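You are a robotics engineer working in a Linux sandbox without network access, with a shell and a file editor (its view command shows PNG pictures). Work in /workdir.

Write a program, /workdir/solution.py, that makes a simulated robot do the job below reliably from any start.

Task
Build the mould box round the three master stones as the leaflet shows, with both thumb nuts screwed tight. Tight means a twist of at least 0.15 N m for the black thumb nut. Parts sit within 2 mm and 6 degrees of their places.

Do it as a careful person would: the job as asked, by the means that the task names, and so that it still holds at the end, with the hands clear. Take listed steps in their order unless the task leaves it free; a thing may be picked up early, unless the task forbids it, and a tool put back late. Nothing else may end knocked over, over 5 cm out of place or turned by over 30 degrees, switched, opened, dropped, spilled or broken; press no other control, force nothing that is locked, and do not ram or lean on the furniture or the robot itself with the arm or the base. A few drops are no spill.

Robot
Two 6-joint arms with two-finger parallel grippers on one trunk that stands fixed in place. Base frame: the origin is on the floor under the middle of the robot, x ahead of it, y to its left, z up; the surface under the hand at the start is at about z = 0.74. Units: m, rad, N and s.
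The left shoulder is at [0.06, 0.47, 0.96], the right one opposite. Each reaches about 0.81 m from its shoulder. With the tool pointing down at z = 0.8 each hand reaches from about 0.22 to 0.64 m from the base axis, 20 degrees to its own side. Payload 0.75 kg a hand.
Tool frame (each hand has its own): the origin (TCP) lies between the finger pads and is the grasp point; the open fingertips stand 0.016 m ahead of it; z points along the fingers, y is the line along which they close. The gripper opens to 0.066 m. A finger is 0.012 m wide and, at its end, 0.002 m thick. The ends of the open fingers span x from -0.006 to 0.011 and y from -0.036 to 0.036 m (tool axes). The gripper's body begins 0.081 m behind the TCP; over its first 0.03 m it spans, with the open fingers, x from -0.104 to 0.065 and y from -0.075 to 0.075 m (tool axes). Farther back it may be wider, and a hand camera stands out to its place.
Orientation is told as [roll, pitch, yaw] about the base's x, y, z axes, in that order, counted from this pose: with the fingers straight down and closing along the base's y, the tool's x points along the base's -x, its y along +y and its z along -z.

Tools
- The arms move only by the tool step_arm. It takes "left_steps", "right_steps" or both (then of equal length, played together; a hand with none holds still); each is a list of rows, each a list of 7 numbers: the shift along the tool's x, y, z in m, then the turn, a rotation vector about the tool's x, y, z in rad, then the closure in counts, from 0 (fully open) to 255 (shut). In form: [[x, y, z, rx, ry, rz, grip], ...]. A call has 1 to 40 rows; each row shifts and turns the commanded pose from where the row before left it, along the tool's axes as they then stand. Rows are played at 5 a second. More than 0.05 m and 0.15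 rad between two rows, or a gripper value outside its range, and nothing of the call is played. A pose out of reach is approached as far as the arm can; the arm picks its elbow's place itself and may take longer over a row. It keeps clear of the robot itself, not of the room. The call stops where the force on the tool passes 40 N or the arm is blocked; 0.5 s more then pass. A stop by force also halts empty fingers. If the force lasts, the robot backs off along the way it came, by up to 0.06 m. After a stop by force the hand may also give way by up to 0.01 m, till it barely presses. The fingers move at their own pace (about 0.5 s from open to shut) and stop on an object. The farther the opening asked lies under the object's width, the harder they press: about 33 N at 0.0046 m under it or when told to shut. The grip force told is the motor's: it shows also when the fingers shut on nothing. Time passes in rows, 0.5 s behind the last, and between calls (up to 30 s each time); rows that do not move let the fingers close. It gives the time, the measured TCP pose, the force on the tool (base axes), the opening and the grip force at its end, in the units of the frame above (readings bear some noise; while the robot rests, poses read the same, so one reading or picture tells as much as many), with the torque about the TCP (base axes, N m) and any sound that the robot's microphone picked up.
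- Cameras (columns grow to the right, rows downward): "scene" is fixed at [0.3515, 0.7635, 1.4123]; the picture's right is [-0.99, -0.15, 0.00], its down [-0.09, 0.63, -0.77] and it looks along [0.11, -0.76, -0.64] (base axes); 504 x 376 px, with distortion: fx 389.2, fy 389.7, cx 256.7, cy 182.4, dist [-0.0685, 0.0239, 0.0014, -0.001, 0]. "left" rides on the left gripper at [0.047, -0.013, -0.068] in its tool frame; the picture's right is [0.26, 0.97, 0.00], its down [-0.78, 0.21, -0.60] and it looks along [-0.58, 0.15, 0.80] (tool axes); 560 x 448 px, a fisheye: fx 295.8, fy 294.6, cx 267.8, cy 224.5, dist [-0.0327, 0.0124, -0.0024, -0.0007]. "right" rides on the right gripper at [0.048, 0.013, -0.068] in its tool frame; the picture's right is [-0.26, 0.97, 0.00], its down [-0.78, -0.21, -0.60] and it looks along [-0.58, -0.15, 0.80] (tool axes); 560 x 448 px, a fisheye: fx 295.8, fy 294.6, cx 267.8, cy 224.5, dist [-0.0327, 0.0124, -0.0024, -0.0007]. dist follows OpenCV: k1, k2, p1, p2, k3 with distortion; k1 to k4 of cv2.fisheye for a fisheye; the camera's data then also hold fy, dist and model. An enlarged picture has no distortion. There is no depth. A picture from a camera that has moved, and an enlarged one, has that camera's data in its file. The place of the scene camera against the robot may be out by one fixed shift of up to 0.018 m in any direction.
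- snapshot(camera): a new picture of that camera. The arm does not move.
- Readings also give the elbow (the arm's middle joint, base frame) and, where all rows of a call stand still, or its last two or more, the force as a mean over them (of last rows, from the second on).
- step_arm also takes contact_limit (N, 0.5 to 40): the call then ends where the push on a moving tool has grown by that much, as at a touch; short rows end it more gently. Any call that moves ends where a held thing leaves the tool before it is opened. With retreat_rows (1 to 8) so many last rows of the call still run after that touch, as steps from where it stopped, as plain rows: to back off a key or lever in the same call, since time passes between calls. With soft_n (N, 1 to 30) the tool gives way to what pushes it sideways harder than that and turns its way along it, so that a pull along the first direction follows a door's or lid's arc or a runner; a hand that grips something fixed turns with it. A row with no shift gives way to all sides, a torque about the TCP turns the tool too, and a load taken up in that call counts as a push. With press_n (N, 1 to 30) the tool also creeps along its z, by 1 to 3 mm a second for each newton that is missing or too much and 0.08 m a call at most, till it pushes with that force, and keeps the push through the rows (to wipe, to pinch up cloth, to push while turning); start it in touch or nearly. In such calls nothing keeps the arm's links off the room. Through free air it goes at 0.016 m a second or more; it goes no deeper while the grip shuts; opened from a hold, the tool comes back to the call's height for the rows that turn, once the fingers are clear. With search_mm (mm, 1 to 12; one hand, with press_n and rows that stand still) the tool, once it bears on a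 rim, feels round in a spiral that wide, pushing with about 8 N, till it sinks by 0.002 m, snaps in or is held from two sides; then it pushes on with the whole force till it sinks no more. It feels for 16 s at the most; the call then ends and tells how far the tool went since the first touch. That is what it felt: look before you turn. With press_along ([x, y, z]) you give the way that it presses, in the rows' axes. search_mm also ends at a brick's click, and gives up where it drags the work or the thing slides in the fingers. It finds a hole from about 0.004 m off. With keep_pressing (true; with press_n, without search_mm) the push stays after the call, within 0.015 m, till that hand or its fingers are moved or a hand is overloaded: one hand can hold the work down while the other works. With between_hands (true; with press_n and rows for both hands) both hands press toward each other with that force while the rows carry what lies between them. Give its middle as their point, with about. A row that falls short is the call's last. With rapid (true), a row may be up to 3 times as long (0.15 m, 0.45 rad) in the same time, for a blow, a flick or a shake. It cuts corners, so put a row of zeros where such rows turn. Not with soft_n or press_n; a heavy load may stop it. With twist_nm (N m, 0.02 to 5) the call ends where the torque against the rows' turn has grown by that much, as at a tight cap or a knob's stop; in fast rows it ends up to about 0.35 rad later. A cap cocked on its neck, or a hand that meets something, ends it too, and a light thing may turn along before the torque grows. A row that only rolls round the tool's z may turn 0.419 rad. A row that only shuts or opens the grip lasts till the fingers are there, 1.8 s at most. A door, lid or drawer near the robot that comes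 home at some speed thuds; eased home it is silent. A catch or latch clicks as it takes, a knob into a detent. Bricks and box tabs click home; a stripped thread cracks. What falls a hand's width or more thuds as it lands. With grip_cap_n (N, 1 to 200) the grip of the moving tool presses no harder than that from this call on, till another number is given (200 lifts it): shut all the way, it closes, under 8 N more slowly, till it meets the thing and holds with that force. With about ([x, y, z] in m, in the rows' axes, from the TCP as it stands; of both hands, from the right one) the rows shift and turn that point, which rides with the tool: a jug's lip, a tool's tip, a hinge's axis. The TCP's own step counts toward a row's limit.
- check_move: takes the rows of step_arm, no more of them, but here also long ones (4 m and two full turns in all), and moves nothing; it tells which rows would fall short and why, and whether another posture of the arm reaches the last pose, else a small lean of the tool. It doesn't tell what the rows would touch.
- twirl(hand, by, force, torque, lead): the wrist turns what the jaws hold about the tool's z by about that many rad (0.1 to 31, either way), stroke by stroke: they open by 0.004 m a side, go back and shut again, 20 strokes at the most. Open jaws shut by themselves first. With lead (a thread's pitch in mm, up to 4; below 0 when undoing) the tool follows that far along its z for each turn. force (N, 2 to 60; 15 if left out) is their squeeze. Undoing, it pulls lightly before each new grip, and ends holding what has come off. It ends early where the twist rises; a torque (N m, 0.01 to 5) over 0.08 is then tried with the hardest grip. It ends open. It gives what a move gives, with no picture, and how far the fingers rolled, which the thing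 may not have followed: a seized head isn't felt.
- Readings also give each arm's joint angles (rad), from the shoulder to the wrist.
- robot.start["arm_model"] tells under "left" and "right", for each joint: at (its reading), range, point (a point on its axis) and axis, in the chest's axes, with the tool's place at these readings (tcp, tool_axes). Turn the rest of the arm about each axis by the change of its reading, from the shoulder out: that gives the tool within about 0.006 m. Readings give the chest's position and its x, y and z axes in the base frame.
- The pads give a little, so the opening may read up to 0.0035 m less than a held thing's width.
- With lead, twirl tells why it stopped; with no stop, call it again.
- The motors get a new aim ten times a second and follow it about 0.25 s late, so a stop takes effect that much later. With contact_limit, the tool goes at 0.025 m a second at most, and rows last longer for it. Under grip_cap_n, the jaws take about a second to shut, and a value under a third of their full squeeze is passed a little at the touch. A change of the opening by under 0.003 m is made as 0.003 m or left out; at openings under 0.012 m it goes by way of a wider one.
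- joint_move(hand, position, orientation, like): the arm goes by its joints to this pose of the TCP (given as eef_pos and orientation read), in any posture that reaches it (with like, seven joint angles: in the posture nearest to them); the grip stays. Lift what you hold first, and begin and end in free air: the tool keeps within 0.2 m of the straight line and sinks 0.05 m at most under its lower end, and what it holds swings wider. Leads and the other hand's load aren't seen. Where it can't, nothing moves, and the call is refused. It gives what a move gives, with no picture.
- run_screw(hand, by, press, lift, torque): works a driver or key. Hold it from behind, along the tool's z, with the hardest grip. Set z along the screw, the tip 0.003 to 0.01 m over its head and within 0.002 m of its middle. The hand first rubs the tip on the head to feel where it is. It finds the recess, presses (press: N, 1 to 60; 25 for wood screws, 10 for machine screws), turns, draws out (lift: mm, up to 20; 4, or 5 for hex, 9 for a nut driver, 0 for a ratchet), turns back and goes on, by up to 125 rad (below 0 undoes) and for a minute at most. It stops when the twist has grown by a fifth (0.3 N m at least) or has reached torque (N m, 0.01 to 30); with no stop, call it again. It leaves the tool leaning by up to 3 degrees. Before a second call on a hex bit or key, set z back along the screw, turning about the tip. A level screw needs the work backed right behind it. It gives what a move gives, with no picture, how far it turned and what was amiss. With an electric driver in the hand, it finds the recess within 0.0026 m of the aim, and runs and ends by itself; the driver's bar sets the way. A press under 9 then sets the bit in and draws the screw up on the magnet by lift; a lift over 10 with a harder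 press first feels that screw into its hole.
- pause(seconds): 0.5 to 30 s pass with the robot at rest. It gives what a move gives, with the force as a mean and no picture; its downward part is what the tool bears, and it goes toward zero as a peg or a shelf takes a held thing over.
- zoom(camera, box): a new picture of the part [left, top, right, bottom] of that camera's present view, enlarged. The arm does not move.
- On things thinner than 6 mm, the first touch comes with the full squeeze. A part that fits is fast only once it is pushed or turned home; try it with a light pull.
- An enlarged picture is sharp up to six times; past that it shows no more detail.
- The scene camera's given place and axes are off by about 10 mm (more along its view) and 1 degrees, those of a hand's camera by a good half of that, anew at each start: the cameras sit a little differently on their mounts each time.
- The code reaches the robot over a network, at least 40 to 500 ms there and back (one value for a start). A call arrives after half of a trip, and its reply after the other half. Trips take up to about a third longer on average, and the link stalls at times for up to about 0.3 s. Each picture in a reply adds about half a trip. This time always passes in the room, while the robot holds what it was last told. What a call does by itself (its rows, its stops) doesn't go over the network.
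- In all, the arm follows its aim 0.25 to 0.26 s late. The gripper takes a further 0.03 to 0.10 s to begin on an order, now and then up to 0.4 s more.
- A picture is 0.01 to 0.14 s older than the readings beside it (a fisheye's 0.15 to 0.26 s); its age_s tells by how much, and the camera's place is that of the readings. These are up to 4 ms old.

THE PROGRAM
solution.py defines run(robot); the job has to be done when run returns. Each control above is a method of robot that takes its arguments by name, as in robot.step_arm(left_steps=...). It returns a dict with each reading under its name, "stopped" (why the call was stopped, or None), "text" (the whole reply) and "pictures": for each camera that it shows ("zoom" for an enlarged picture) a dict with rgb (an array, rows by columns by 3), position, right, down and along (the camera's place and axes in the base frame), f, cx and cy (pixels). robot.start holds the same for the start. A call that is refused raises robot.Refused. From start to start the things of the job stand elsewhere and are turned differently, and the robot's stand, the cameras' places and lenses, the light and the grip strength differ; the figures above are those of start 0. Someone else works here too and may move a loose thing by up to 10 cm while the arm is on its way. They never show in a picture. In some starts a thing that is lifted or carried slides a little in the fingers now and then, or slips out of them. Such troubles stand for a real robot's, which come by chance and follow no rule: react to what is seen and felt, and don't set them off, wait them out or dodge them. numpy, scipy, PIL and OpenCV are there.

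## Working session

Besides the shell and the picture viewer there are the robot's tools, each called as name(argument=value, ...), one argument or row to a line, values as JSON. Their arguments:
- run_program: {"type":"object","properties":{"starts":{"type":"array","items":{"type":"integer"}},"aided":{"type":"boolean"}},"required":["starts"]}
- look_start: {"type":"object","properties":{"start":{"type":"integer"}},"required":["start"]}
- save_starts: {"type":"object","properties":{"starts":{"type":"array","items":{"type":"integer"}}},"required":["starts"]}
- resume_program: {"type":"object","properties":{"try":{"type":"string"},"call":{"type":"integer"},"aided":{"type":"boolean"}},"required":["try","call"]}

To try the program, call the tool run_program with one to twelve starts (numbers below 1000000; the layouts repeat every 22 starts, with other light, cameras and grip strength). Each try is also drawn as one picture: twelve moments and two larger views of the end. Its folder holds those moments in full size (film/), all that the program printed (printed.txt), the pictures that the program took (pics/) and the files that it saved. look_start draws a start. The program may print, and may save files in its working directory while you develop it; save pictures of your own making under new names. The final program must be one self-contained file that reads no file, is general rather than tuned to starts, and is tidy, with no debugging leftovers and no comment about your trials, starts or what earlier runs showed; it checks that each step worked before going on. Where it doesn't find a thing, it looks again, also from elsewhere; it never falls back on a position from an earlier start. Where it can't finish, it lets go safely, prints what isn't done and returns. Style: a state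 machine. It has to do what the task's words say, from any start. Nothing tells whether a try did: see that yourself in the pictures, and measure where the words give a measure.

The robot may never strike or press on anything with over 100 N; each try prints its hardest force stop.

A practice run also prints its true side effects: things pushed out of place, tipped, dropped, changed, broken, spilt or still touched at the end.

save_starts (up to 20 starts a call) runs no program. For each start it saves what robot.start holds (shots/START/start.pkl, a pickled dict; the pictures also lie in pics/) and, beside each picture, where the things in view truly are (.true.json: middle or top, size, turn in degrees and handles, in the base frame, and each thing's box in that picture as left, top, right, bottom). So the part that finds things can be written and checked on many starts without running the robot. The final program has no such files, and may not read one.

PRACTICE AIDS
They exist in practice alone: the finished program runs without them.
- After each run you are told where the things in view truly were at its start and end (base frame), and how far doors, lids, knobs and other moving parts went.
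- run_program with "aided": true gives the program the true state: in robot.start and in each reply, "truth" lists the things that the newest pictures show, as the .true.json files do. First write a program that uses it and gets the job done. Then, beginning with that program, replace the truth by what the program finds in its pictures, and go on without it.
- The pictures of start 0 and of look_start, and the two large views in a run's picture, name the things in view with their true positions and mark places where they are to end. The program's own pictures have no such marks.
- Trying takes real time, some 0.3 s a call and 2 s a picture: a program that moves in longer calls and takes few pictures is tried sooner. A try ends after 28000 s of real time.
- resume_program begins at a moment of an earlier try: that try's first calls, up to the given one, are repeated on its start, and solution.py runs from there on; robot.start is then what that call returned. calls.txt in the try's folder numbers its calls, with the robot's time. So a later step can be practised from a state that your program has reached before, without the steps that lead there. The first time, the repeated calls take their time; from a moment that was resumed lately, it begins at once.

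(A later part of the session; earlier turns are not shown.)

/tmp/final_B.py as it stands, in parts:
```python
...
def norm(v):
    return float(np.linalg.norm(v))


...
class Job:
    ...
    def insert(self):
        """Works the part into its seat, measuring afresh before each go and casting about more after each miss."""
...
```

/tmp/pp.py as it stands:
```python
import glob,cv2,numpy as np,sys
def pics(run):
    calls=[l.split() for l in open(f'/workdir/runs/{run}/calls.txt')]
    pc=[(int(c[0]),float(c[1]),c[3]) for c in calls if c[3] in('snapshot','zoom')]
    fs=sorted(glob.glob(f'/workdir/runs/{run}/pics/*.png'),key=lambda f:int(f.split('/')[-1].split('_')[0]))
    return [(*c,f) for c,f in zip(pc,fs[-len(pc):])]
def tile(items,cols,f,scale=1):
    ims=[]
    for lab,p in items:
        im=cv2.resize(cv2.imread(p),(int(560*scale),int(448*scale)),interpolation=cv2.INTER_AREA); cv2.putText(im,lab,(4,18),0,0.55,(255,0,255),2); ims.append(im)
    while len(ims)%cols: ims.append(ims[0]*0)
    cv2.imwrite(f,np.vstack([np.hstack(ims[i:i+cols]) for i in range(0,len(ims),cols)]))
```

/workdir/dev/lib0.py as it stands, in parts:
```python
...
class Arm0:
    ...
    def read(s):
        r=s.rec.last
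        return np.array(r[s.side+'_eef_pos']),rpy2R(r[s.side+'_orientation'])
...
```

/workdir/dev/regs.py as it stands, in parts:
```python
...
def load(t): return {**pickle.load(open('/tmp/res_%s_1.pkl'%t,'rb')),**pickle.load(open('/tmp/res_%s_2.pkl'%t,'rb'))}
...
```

```bash
cd /workdir; cmp solution.py /tmp/final_B.py && echo "solution.py is the build that ran"; ls runs/035_start91 runs/035_start91/film; python - <<'E'
import numpy as np
# true end positions in mm: oval, round, small | cones | long walls | cross walls | nuts
D={
88:([(510,91),(511,8),(512,-74)],[(512,-74),(511,8),(510,91)],[(567,9),(455,8)],[(510,49),(510,131),(511,-33),(512,-115)],[(509,143),(513,-126)]),
89:([(461,95),(461,13),(460,-69)],[(461,95),(461,13),(460,-69)],[(517,12),(405,12)],[(461,53),(461,135),(460,-111),(460,-29)],[(462,147),(461,-122)]),
90:([(460,-8),(460,-90),(460,-172)],[(460,-90),(460,-172),(460,-8)],[(404,-90),(516,-90)],[(460,33),(460,-49),(460,-130),(459,-212)],[(459,45),(460,-224)]),
91:([(516,101),(520,19),(524,-62)],[(516,101),(520,19)],[(576,22),(464,17)],[(518,60),(522,-22),(514,142)],[(513,154)]),
92:([(466,93),(464,11),(462,-71)],[(462,-72),(466,93),(464,11)],[(520,9),(408,12)],[(465,51),(467,133),(461,-112),(463,-30)],[(466,145),(461,-124)]),
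93:([(514,92),(513,10)],[(513,10),(514,92)],[(569,10),(457,12)],[(514,51),(515,134),(513,-31),(512,-112)],[(512,-124),(515,145)]),
94:([(540,37),(535,-44),(530,-127)],[(530,-127),(540,38),(535,-45)],[(478,-41),(590,-48)],[(537,-3),(542,79),(532,-86),(527,-167)],[(526,-179),(543,89)]),
95:([(463,99),(463,17),(465,-65)],[(463,17),(463,99),(464,-65)],[(520,17),(408,17)],[(464,58),(464,141),(464,-24),(464,-106)],[(464,-117),(463,152)]),
96:([(514,-6),(513,-89),(511,-171)],[(513,-89),(511,-171),(514,-7)],[(456,-87),(568,-90)],[(515,34),(513,-48),(511,-130),(509,-212)],[(515,46),(510,-223)]),
97:([(511,40),(509,-43),(507,-124)],[(509,-43),(507,-124),(511,40)],[(453,-41),(565,-43)],[(511,81),(509,-1),(507,-165),(508,-83)],[(512,92),(506,-177)]),
101:([(465,-9),(463,-91),(461,-173)],[(461,-173),(462,-91),(465,-8)],[(407,-90),(519,-92)],[(465,32),(461,-214),(462,-132),(464,-50)],[(460,-226),(465,43)]),
123:([(460,-10),(461,-93),(462,-175)],[(462,-175),(460,-93),(460,-10)],[(517,-92),(405,-94)],[(459,30),(462,-216),(460,-52),(461,-134)],[(463,-227),(459,42)])}
seats=[[(0,82),(0,0),(0,-82)]]*2+[[(56,0),(-56,0)],[(0,y) for y in(-123,-41,41,123)],[(0,134.5),(0,-134.5)]]
for s,g in D.items():
    c=np.mean(g[2],0); d=np.subtract(*sorted(g[2])[::-1]); a=np.arctan2(d[1],d[0])
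    P=np.array([p for k in g for p in k],float)
    for _ in range(3):
        R=np.array([[np.cos(a),-np.sin(a)],[np.sin(a),np.cos(a)]])
        Q=np.array([min(S,key=lambda q:np.linalg.norm(R@q+c-p)) for k,S in zip(g,seats) for p in k],float)
        A,B=Q-Q.mean(0),P-P.mean(0); a=np.arctan2((A[:,0]*B[:,1]-A[:,1]*B[:,0]).sum(),(A*B).sum())
        R=np.array([[np.cos(a),-np.sin(a)],[np.sin(a),np.cos(a)]]); c=P.mean(0)-R@Q.mean(0)
    print(s,len(P),'parts listed; worst offset %.1f mm; base turned %.1f'%(np.linalg.norm(Q@R.T+c-P,axis=1).max(),np.degrees(a)))
import sys; sys.path.insert(0,'/tmp')
from pp import *
for s in D:
    calls=[l.split() for l in open(f'runs/035_start{s}/calls.txt')]
    print(s,open(f'runs/035_start{s}/printed.txt').read().replace('\n',' | '))
items=[]
for s in (91,93):
    p=pics(f'035_start{s}')
    z=[i for i,x in enumerate(p) if x[2]=='zoom'][-2:]
    items+=[(f'{s} call {p[i-1][0]}',p[i-1][3]) for i in z]
tile(items,2,'/tmp/end_91_93.png',1.3)
E
```

```text
solution.py is the build that ran
runs/035_start91:
calls.txt
film
film.png
pics
printed.txt
solution.py

runs/035_start91/film:
00_0s.png
01_50s.png
02_99s.png
03_173s.png
04_289s.png
05_444s.png
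06_616s.png
07_807s.png
08_999s.png
09_1239s.png
10_1526s.png
11_1831s.png
88 14 parts listed; worst offset 0.7 mm; base turned 0.7
89 14 parts listed; worst offset 0.8 mm; base turned -0.3
90 14 parts listed; worst offset 1.2 mm; base turned 0.0
91 11 parts listed; worst offset 0.6 mm; base turned 2.8
92 14 parts listed; worst offset 1.0 mm; base turned -1.3
93 12 parts listed; worst offset 1.0 mm; base turned -0.7
94 14 parts listed; worst offset 0.8 mm; base turned -3.5
95 14 parts listed; worst offset 1.1 mm; base turned 0.2
96 14 parts listed; worst offset 0.8 mm; base turned -1.2
97 14 parts listed; worst offset 0.8 mm; base turned -1.2
101 14 parts listed; worst offset 1.2 mm; base turned -1.1
123 14 parts listed; worst offset 0.9 mm; base turned 0.8
88 Setback: the right arm was stopped | The mould box is built and both nuts are tight. | 
89 The mould box is built and both nuts are tight. | 
90 The mould box is built and both nuts are tight. | 
91 The mould box is built and both nuts are tight. | 
92 The mould box is built and both nuts are tight. | 
93 The mould box is built and both nuts are tight. | 
94 Setback: the right arm was stopped | The mould box is built and both nuts are tight. | 
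95 The mould box is built and both nuts are tight. | 
96 The mould box is built and both nuts are tight. | 
97 Setback: the cone doesn't go in | The mould box is built and both nuts are tight. | 
101 The mould box is built and both nuts are tight. | 
123 The mould box is built and both nuts are tight. | 
```

View /tmp/end_91_93.png

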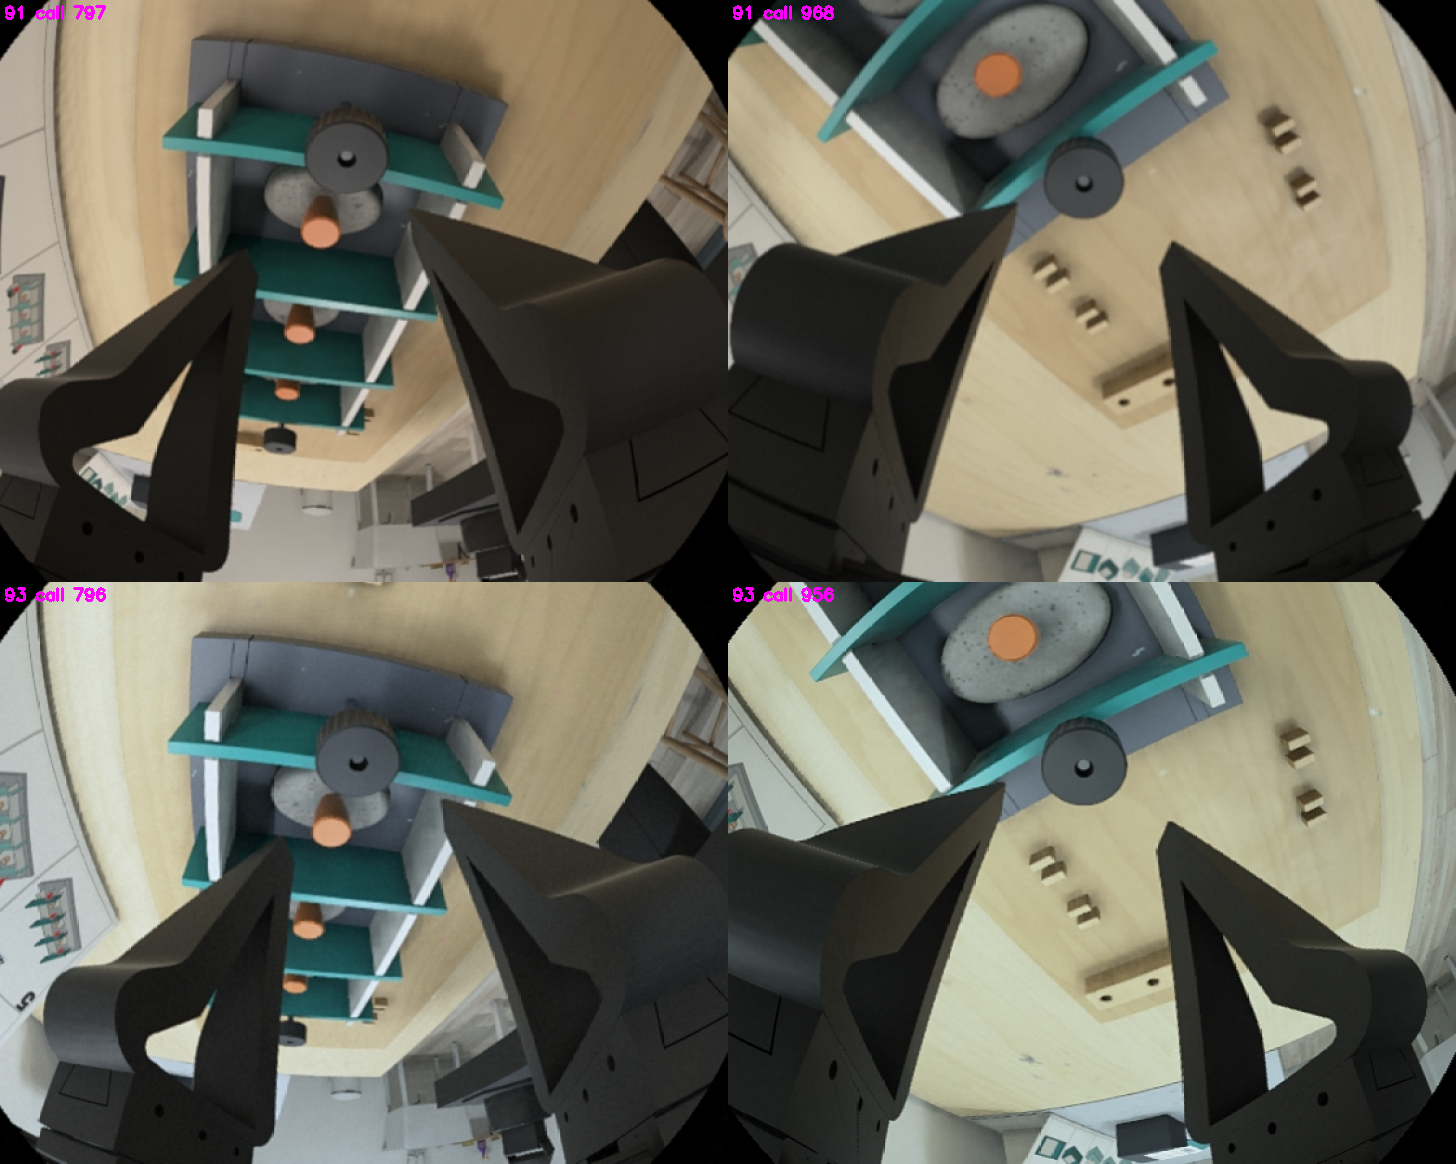

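```bash
cd /workdir; sed -n '/^class Stop/,/^class Rig/p;/def play/,/def follow/p' solution.py | head -70; for s in 88 94 97; do echo "== $s"; awk '{print $4}' runs/035_start$s/calls.txt | sort | uniq -c | tr '\n' ' '; echo; grep -n -i -E "stop|left the|refus" runs/035_start$s/calls.txt | cut -c1-160 | head -5; done; head -12 runs/035_start88/calls.txt | cut -c1-140; python - <<'E'
import sys,json,numpy as np; sys.path.insert(0,'/tmp')
from pp import *
for s in (88,94,97):
    print('==',s)
    out=[]
    for c,t,n,f in pics(f'035_start{s}'):
        if n=='zoom': continue
        d=json.load(open(f[:-3]+'json')); p=np.array(d['position'])*1e3
        if c<760: out.append('%d%s(%d,%d,%d)'%(c,f.split('_')[-1][0].upper(),*p))
    print(' '.join(out))
E
```

```text
    def play(self, q):
        """How far each joint sags from its command, and how far friction holds it back."""
        torque = self.link.weight_torque(q, self.part.kind.mass if self.part else 0)
        sag = np.array([0, 3.5, 4, 0.4, -1.3, 0]) + np.array([0, 2.7, 1, 10, 7, 0]) * torque
        drag = np.array([3, 12, 3.5, 3.7, 4.5, 2.7]) + np.array([0, 1.1, 1.2, 3, 7, 0]) * np.abs(torque)
        return sag * 1e-3 + self.extra_sag, np.maximum(drag * 1e-3 + self.extra_drag, 1e-3)

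    def learn(self, start, goal, way):
        """Corrects sag and friction by where a free move came to rest."""
        miss = np.clip(self.q - goal, -0.012, 0.012)
        self.sag_doubt = np.minimum(self.sag_doubt + 0.6e-3 ** 2 + norm(goal - start) * 3e-3 ** 2, 3e-3 ** 2)
        gain = np.abs(way) * self.sag_doubt / (self.sag_doubt + 3e-3 ** 2)
        self.extra_sag = np.clip(self.extra_sag + gain * miss, -0.015, 0.015)
        self.extra_drag = np.clip(self.extra_drag - 0.15 * way * miss, -0.008, 0.012)
        self.sag_doubt *= 1 - gain

    def command(self, q, way):
        """The pose to ask for, so that joints which move in the given ways come to rest at q."""
        sag, drag = self.play(q)
        return self.link.forward(q - sag + drag * way)

    def rows(self, T):
        """As many rows as it takes to get the commanded pose to T."""
        start, twist, rows = self.aim, between(self.aim, T), []
        count = int(max(norm(twist[:3]) / ROW_SHIFT, norm(twist[3:]) / ROW_TURN)) + 1
        closure = 255 * (1 - self.opening / FULL_OPENING)
        for i in range(count):
            aim = nudged(start, twist * (i + 1) / count)
            step, self.aim = inv(self.aim) @ aim, aim
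            rows.append([*step[:3, 3].tolist(), *rotvec(step[:3, :3]).tolist(), closure])
        return rows

    def rows_through(self, path):
        """Rows through the joint readings of a path, with the play taken up beforehand and let out after."""
        ways = np.clip(np.diff(np.vstack([self.q, path]), axis=0) / 0.0007, -1, 1)
        rows = self.rows(self.command(self.q, 0.8 * ways[0]))
        for q, way in zip(path, ways):
            rows += self.rows(self.command(q, way))
        return rows + self.rows(self.aim) + self.rows(self.command(path[-1], 0)), ways[-1]


# ---------------------------------------------------------------- finding things in pictures


def dark_areas(view):
    """Where the robot's own dark fingers and links may show."""
    brightness = cv2.GaussianBlur(view.rgb.mean(2), (0, 0), 1)
    dark = (brightness < np.percentile(brightness, 80) * 0.36).astype(np.uint8)
    return widened(cv2.morphologyEx(dark, cv2.MORPH_OPEN, np.ones((13, 13))), 15)


def search_base(view):
    """Rough place of the base, as the rectangle that is bluest against its surroundings, and how clear it is."""
    corners = box_corners(np.r_[-BASE_HALF, 0], np.r_[BASE_HALF, 0])[[0, 4, 6, 2]]
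    rim, along = polyline(corners, closed=True, pitch=20 * MM)
    outward = np.cross(unit(along), Z) * 12 * MM
    probes = np.vstack([rim - outward, rim + outward])
    pitch, low = 4 * MM, np.array([0.0, -0.7])
    cells = np.stack(np.meshgrid(np.arange(250), np.arange(350), indexing="ij"), -1).reshape(-1, 2)
    tones, shown = view.tones_at(np.c_[low + cells * pitch, np.full(len(cells), BASE_TOP - 5 * MM)])
    blue = np.where(shown, tones[:, 2] - tones[:, 1], np.nan).reshape(250, 350)
    places = np.stack(np.meshgrid(np.arange(0.3, 0.75, 0.008), np.arange(-0.35, 0.35, 0.008)), -1).reshape(-1, 2)
    best = 0.0, None
    for yaw in np.arange(-30, 31, 5) * DEG:
        index = ((places[:, None] + (probes @ about_z(yaw).T)[:, :2] - low) / pitch + 0.5).astype(int)
        inner, outer = np.split(blue[index[..., 0], index[..., 1]], 2, axis=1)
        merit = np.nan_to_num(np.clip((inner - outer - 0.1) / 0.3, -1, 1)).mean(1)
        if merit.max() > best[0]:
            best = merit.max(), np.r_[places[merit.argmax()], yaw]
    return best
== 88
     72 joint_move     184 snapshot     695 step_arm      51 zoom 
== 94
     81 joint_move     191 snapshot     711 step_arm      51 zoom 
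== 97
     78 joint_move     212 snapshot     804 step_arm      66 zoom 
1 0.9 s joint_move
2 6.0 s step_arm
3 6.9 s joint_move
4 9.3 s step_arm
5 9.6 s snapshot
6 10.0 s snapshot
7 11.3 s joint_move
8 14.1 s step_arm
9 14.3 s snapshot
10 14.7 s snapshot
11 15.9 s joint_move
12 19.1 s step_arm
== 88
5L(308,125,1070) 6L(308,125,1070) 9L(412,128,1062) 10L(412,128,1062) 13L(447,188,954) 16L(341,99,998) 19L(382,371,997) 22L(429,356,955) 27R(414,-115,1065) 28R(414,-115,1065) 31R(450,-170,949) 32R(450,-170,949) 35R(341,-78,994) 38R(390,-355,998) 41R(430,-339,951) 46L(538,440,985) 51R(459,-365,852) 56R(461,-361,858) 61R(326,28,823) 68R(313,-66,850) 73R(315,-67,856) 77R(431,-56,843) 86R(427,-54,819) 90R(426,-52,862) 96L(415,170,847) 102L(412,169,850) 107L(423,82,834) 115L(422,80,810) 119L(422,81,852) 125R(280,-133,853) 131R(283,-131,860) 135R(448,-39,837) 144R(446,-38,816) 148R(446,-39,861) 154L(358,392,858) 159L(358,391,870) 163L(445,-15,865) 169L(445,-15,846) 176L(446,-15,830) 180L(445,-16,874) 184L(378,295,873) 190L(376,297,881) 194L(449,61,872) 198L(450,60,857) 207L(451,60,842) 211L(450,61,888) 215L(407,310,896) 220L(405,309,903) 224L(456,117,897) 230L(457,118,880) 238L(457,118,867) 242L(457,118,910) 246L(380,205,855) 250L(380,205,860) 256L(557,116,849) 257R(341,2,916) 266L(555,116,823) 267R(342,4,918) 270R(342,4,918) 275L(424,247,891) 280L(423,249,896) 285L(441,76,882) 286R(230,-27,915) 295L(441,77,858) 296R(230,-26,916) 305L(440,75,859) 306R(230,-26,916) 315L(440,74,861) 316R(230,-26,915) 323L(440,76,860) 324R(230,-26,915) 333L(439,77,856) 334R(230,-26,915) 337R(230,-26,915) 342R(460,-229,881) 347R(460,-228,883) 352R(415,-16,920) 353L(500,253,972) 358R(409,-16,893) 359L(501,253,973) 362R(411,-16,890) 363L(501,253,973) 368R(411,-17,874) 369L(501,253,973) 377R(411,-16,848) 378L(501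,252,973) 381L(501,252,973) 386R(395,-174,851) 391R(395,-173,856) 396R(347,69,889) 397L(558,265,937) 402R(346,68,868) 403L(557,265,937) 406R(347,69,860) 407L(558,265,937) 412R(346,67,842) 413L(558,265,937) 422R(346,69,820) 423L(558,265,938) 426L(558,265,938) 431L(411,-44,882) 438L(409,-41,885) 443L(406,122,897) 444R(522,-142,957) 449L(408,123,883) 450R(521,-143,957) 457L(408,122,875) 458R(521,-143,957) 462L(407,123,860) 463R(521,-143,957) 470L(407,123,836) 471R(521,-143,958) 474R(521,-143,959) 479R(461,-274,882) 484R(459,-274,889) 489R(412,-13,914) 490L(403,237,966) 493R(410,-15,899) 494L(404,237,967) 501R(409,-17,889) 502L(404,237,968) 507R(409,-16,874) 508L(404,237,968) 516R(409,-14,851) 517L(405,237,969) 520L(405,237,969) 525R(473,-323,893) 534R(430,-100,997) 537R(468,-323,894) 542R(469,-323,897) 547R(425,-97,928) 548L(521,169,969) 553R(423,-96,909) 554L(522,170,970) 559R(420,-98,902) 560L(522,170,971) 565R(422,-97,886) 566L(523,170,971) 573R(422,-99,861) 574L(523,170,970) 577L(523,170,970) 582L(578,362,856) 587L(573,362,863) 591L(442,-63,873) 597L(439,-60,854) 607L(441,-61,855) 616L(441,-62,846) 620L(440,-62,890) 624L(569,333,876) 631L(567,333,882) 635L(452,171,922) 638L(453,171,904) 647L(453,171,895) 651L(453,169,939) 655L(494,98,944) 668L(493,99,898) 680L(493,98,902) 692L(494,98,904) 704L(492,99,901) 717L(493,98,899) 731L(492,98,902) 743L(492,98,902) 755L(493,98,902)
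== 94
5L(311,122,1068) 6L(311,122,1068) 9L(418,120,1024) 10L(418,120,1024) 13L(500,138,952) 16L(348,56,980) 19L(440,325,998) 22L(482,316,953) 27R(456,-162,1065) 28R(456,-162,1065) 31R(486,-216,953) 32R(486,-216,953) 35R(393,-127,999) 38R(433,-402,999) 41R(484,-378,953) 44R(549,-446,888) 50R(546,-446,893) 54R(434,0,861) 63L(419,50,823) 68L(423,45,828) 73L(480,30,813) 79L(478,30,790) 83L(478,31,832) 89R(433,-149,854) 95R(441,-133,864) 100R(479,-115,830) 107R(479,-115,807) 111R(478,-116,852) 115R(413,-337,856) 120R(412,-337,860) 124R(494,-84,844) 132R(496,-82,828) 136R(497,-83,871) 140R(481,-118,877) 142R(480,-118,846) 152R(481,-176,1001) 157L(630,342,894) 162L(633,344,901) 166L(496,43,836) 172L(496,41,822) 182L(497,42,806) 186L(498,42,850) 192R(388,36,859) 197R(388,34,866) 201R(450,-114,863) 206R(451,-115,846) 213R(450,-114,830) 217R(450,-114,875) 221R(466,-83,887) 227L(492,312,869) 233L(496,314,878) 237L(469,71,872) 243L(470,72,858) 250L(468,72,841) 254L(470,72,885) 258L(445,197,867) 263L(441,200,870) 268L(474,63,853) 269R(207,24,945) 278L(474,63,829) 279R(207,25,946) 282R(207,25,946) 288R(463,-188,863) 293R(465,-188,869) 298R(576,-191,846) 299L(375,-26,910) 308R(576,-192,823) 309L(376,-26,911) 312L(376,-26,911) 317L(445,154,865) 321L(441,155,867) 327L(475,64,853) 328R(208,25,943) 337L(473,62,827) 338R(208,24,944) 341R(208,24,944) 346R(510,-237,862) 355R(479,-178,1000) 358R(510,-284,861) 362R(509,-285,864) 367R(443,10,899) 368L(512,276,966) 373R(442,9,879) 374L(512,276,966) 380R(442,9,870) 381L(512,276,966) 385R(442,9,856) 386L(512,277,966) 394R(441,10,830) 395L(512,277,967) 398L(512,277,967) 403L(444,-8,879) 408L(441,-7,877) 413L(446,75,893) 414R(537,-142,934) 419L(446,74,876) 420R(537,-142,935) 427L(445,75,870) 428R(537,-142,935) 433L(446,74,853) 434R(537,-142,936) 442L(447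,74,829) 443R(537,-142,936) 446R(537,-142,937) 451R(509,-240,857) 455R(508,-238,859) 460R(442,10,894) 461L(514,277,963) 467R(454,10,889) 468L(514,277,964) 473R(455,9,878) 474L(514,277,964) 481R(456,10,862) 482L(514,277,965) 484R(455,9,855) 485L(514,277,965) 488L(514,277,965) 493R(510,-331,883) 498R(508,-331,884) 503R(441,-72,923) 504L(532,196,964) 506R(441,-72,902) 507L(532,196,964) 511R(441,-73,895) 512L(532,195,964) 517R(441,-73,879) 518L(532,195,965) 525R(441,-72,855) 526L(532,195,965) 529L(532,195,965) 534R(524,-377,898) 538R(522,-377,902) 543R(447,-155,931) 544L(450,101,962) 548R(447,-154,914) 549L(450,101,963) 555R(446,-154,907) 556L(450,101,964) 559R(447,-154,892) 560L(450,101,964) 567R(447,-153,866) 568L(450,101,964) 571L(450,101,965) 576R(354,-6,865) 582R(354,-9,869) 586R(465,-200,913) 592R(464,-200,894) 599R(464,-201,888) 603R(464,-201,931) 609L(562,382,955) 612L(629,315,849) 617L(628,316,851) 621L(462,55,857) 627L(463,53,844) 633L(462,53,834) 637L(462,52,880) 643R(539,-222,940) 656R(541,-222,899) 668R(541,-222,901) 682R(540,-223,899) 695R(540,-223,901) 707R(541,-223,900) 719R(540,-223,899) 732R(541,-223,902) 744R(540,-223,901) 756R(540,-222,899)
== 97
5L(310,123,1069) 6L(310,123,1069) 9L(377,132,1026) 10L(377,132,1026) 13L(455,142,957) 16L(347,52,999) 19L(391,325,998) 22L(432,320,954) 27R(417,-156,1063) 28R(417,-156,1063) 31R(441,-218,954) 32R(441,-218,954) 35R(342,-125,998) 38R(381,-400,996) 41R(431,-377,954) 44R(325,-342,887) 49R(324,-340,893) 53R(367,-125,860) 62L(373,5,845) 67L(374,5,846) 71L(434,33,835) 78L(433,34,808) 82L(433,33,851) 88R(257,-182,840) 94R(256,-184,845) 98R(426,-112,832) 105R(425,-113,808) 109R(425,-111,852) 113R(348,-349,871) 118R(344,-350,873) 122R(449,-76,857) 131R(449,-76,836) 135R(450,-75,882) 141L(439,413,891) 146L(435,411,896) 151L(440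,9,858) 157L(440,9,841) 167L(441,9,843) 177L(442,10,842) 184L(441,11,833) 194L(442,14,831) 204L(443,14,831) 212L(442,12,826) 222L(441,11,829) 227L(426,-15,840) 232L(428,-15,824) 242L(428,-13,827) 252L(428,-14,810) 256L(428,-14,854) 260L(477,269,885) 266L(474,263,892) 270L(453,81,887) 276L(454,80,872) 285L(453,79,856) 289L(453,80,899) 295R(329,-28,894) 301R(330,-29,903) 305R(457,-151,899) 311R(457,-150,882) 317R(453,-151,864) 321R(452,-151,909) 327L(560,105,825) 331L(558,108,827) 336L(556,108,831) 340L(375,-29,802) 347L(398,201,880) 351L(397,201,884) 356L(447,61,871) 357R(232,-72,909) 366L(447,60,846) 367R(232,-72,910) 376L(447,60,843) 377R(232,-72,911) 380R(232,-72,911) 386R(442,-149,876) 390R(443,-149,883) 395R(555,-147,861) 396L(354,-16,909) 405R(555,-148,834) 406L(354,-17,911) 409L(354,-17,911) 414L(413,155,867) 418L(412,157,869) 424L(446,44,854) 425R(233,-73,909) 434L(447,42,840) 435R(233,-73,910) 444L(447,43,839) 445R(234,-73,911) 454L(447,42,841) 455R(234,-73,911) 462L(447,41,841) 463R(234,-73,911) 472L(449,41,843) 473R(234,-73,912) 479L(446,41,840) 480R(234,-73,912) 487L(447,43,839) 488R(234,-73,912) 491R(234,-73,912) 496R(460,-232,875) 501R(460,-233,879) 506R(419,13,908) 507L(495,282,970) 512R(421,11,890) 513L(496,282,971) 520R(422,11,883) 521L(496,282,972) 526R(421,11,871) 527L(496,282,972) 534R(419,10,846) 535L(496,282,972) 538L(496,282,972) 543L(418,-7,877) 549L(417,-6,879) 554L(419,75,896) 555R(514,-139,938) 560L(420,75,880) 561R(515,-139,939) 568L(419,74,870) 569R(516,-139,939) 574L(420,74,858) 575R(516,-139,939) 583L(420,75,831) 584R(516,-139,939) 587R(516,-139,939) 592R(463,-281,875) 596R(463,-280,878) 601R(420,12,912) 602L(494,280,973) 607R(422,11,892) 608L(495,280,974) 611R(421,11,885) 612L(495,280,974) 617R(421,11,871) 618L(495,280,974) 625R(420,11,844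) 626L(495,280,974) 629L(495,280,974) 634R(472,-374,897) 638R(470,-374,904) 643R(428,-70,931) 644L(516,136,935) 648R(423,-70,913) 649L(517,136,936) 654R(423,-71,908) 655L(518,136,937) 660R(424,-69,893) 661L(518,136,937) 669R(424,-70,867) 670L(518,136,937) 673L(518,136,937) 678R(473,-326,899) 682R(471,-327,904) 687R(429,-152,933) 688L(438,108,969) 693R(428,-152,917) 694L(438,107,970) 701R(427,-151,908) 702L(439,107,970) 705R(427,-151,895) 706L(439,108,970) 713R(427,-152,870) 714L(439,108,970) 717L(439,108,970) 722L(344,254,862) 726L(400,236,865) 731L(403,237,871) 735L(455,131,911) 741L(454,129,893) 749L(454,129,895) 759L(454,130,887)
```

```bash
cd /workdir; grep -n -B6 -A10 "was stopped" solution.py | cut -c1-140; python - <<'E'
import sys; sys.path.insert(0,'/tmp')
from pp import *
want={88:(525,534,537,542),94:(346,355,358,451),97:(157,194,222,256)}
items=[(f'{s} call {c}',f) for s,cs in want.items() for c,t,n,f in pics(f'035_start{s}') if c in cs]
tile(items,4,'/tmp/setbacks_035.png',0.85)
E
sed -n 525,535p runs/035_start88/calls.txt; sed -n 346,356p runs/035_start94/calls.txt
```

```text
1175-
1176-    def play(self, arm, rows, **options):
1177-        for first in range(0, len(rows), 40):
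1178-            reply = self.take(self.robot.step_arm(**{arm.side + "_steps": rows[first:first + 40]}, **options))
1179-            if reply["stopped"]:
1180-                self.sync(arm)
1181:                raise Stop(f"the {arm.side} arm was stopped")
1182-
1183-    def follow(self, arm, path, free=True, **options):
1184-        """Moves through joint readings; a free move also teaches the play of the joints."""
1185-        if np.isnan(path).any():
1186-            raise Setback(f"the {arm.side} arm can't reach there")
1187-        start = arm.q
1188-        rows, way = arm.rows_through(path)
1189-        self.play(arm, rows, **options)
1190-        if free:
1191-            arm.learn(start, path[-1], way)
525 949.0 s snapshot
526 951.6 s step_arm
527 953.0 s step_arm
528 955.2 s step_arm
529 956.2 s joint_move
530 957.5 s step_arm
531 959.7 s step_arm
532 960.6 s joint_move
533 964.4 s step_arm
534 964.6 s snapshot
535 966.4 s joint_move
346 696.9 s snapshot
347 699.5 s step_arm
348 700.9 s step_arm
349 703.3 s step_arm
350 704.3 s joint_move
351 706.9 s step_arm
352 709.3 s step_arm
353 710.3 s joint_move
354 715.1 s step_arm
355 715.3 s snapshot
356 719.5 s joint_move
```

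View /tmp/setbacks_035.png

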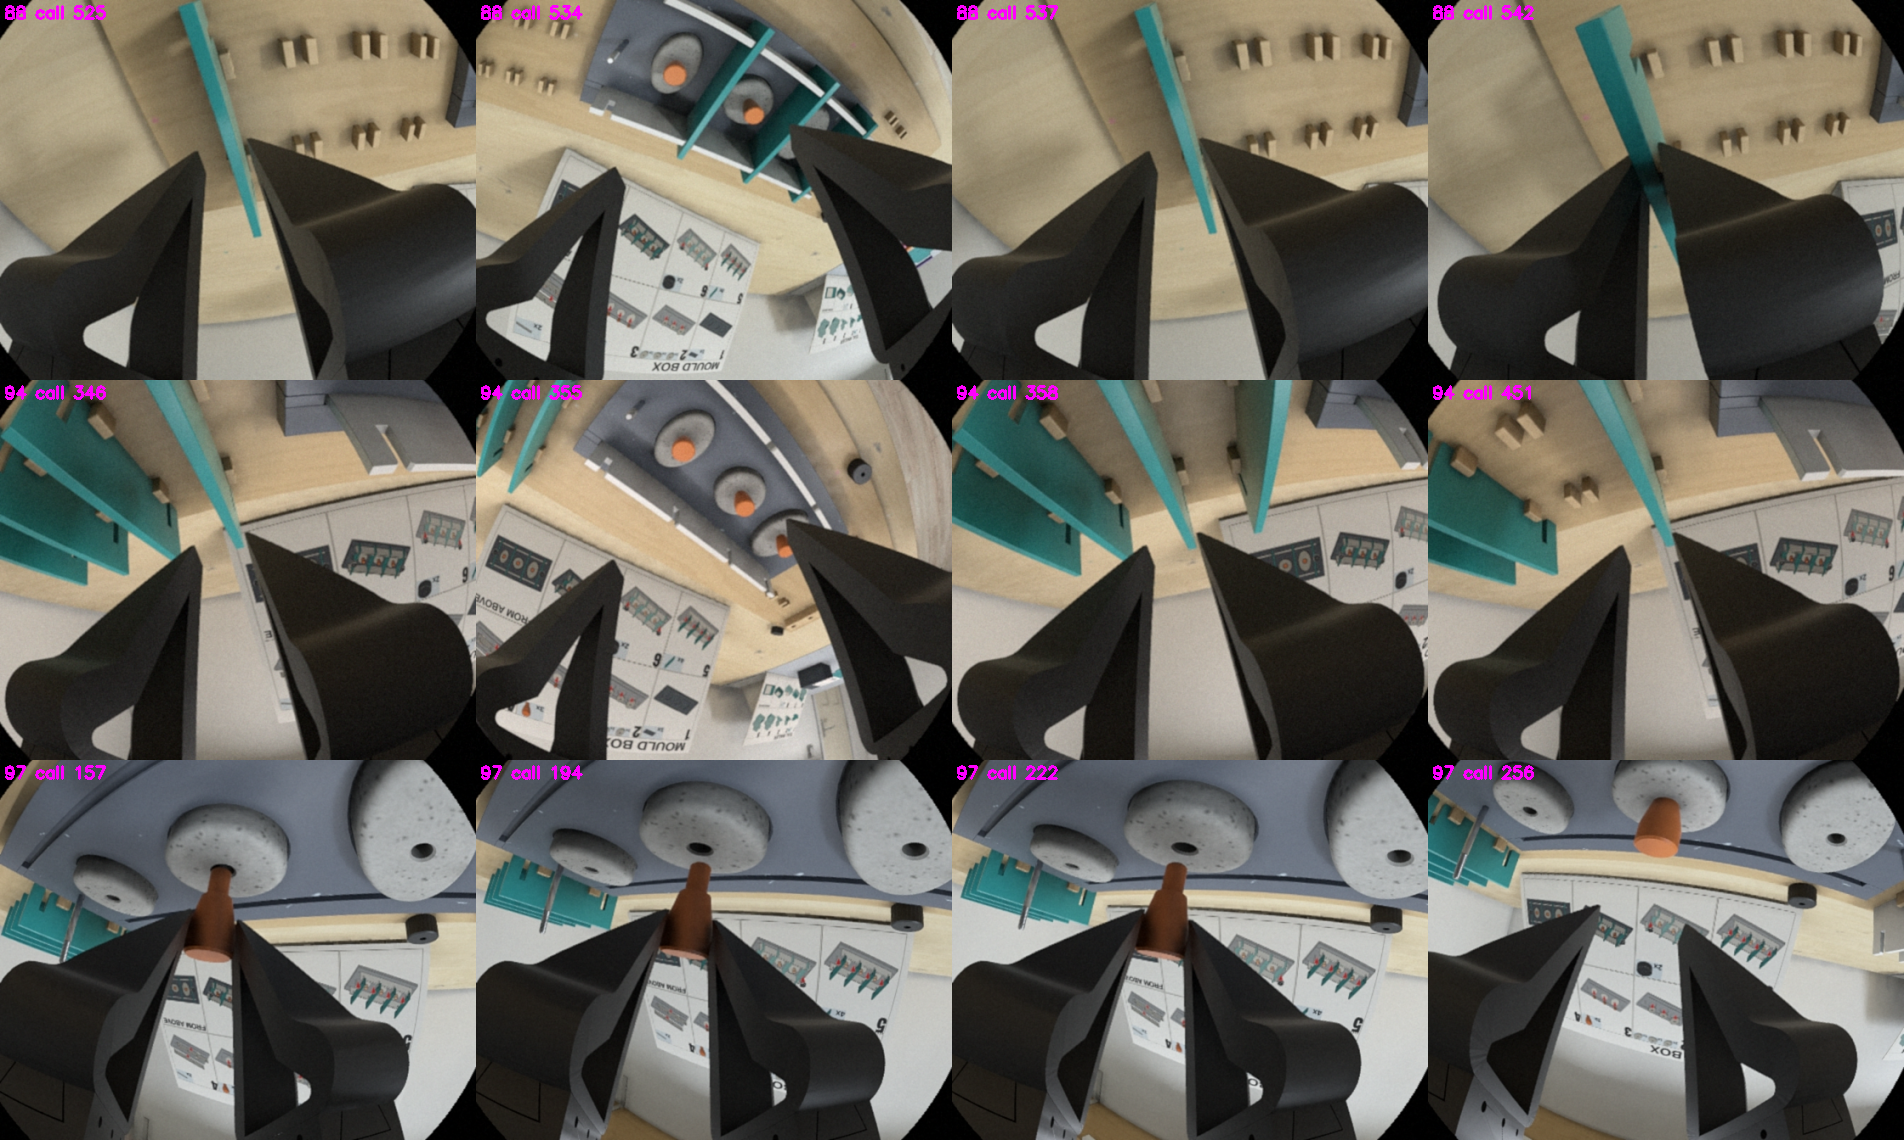

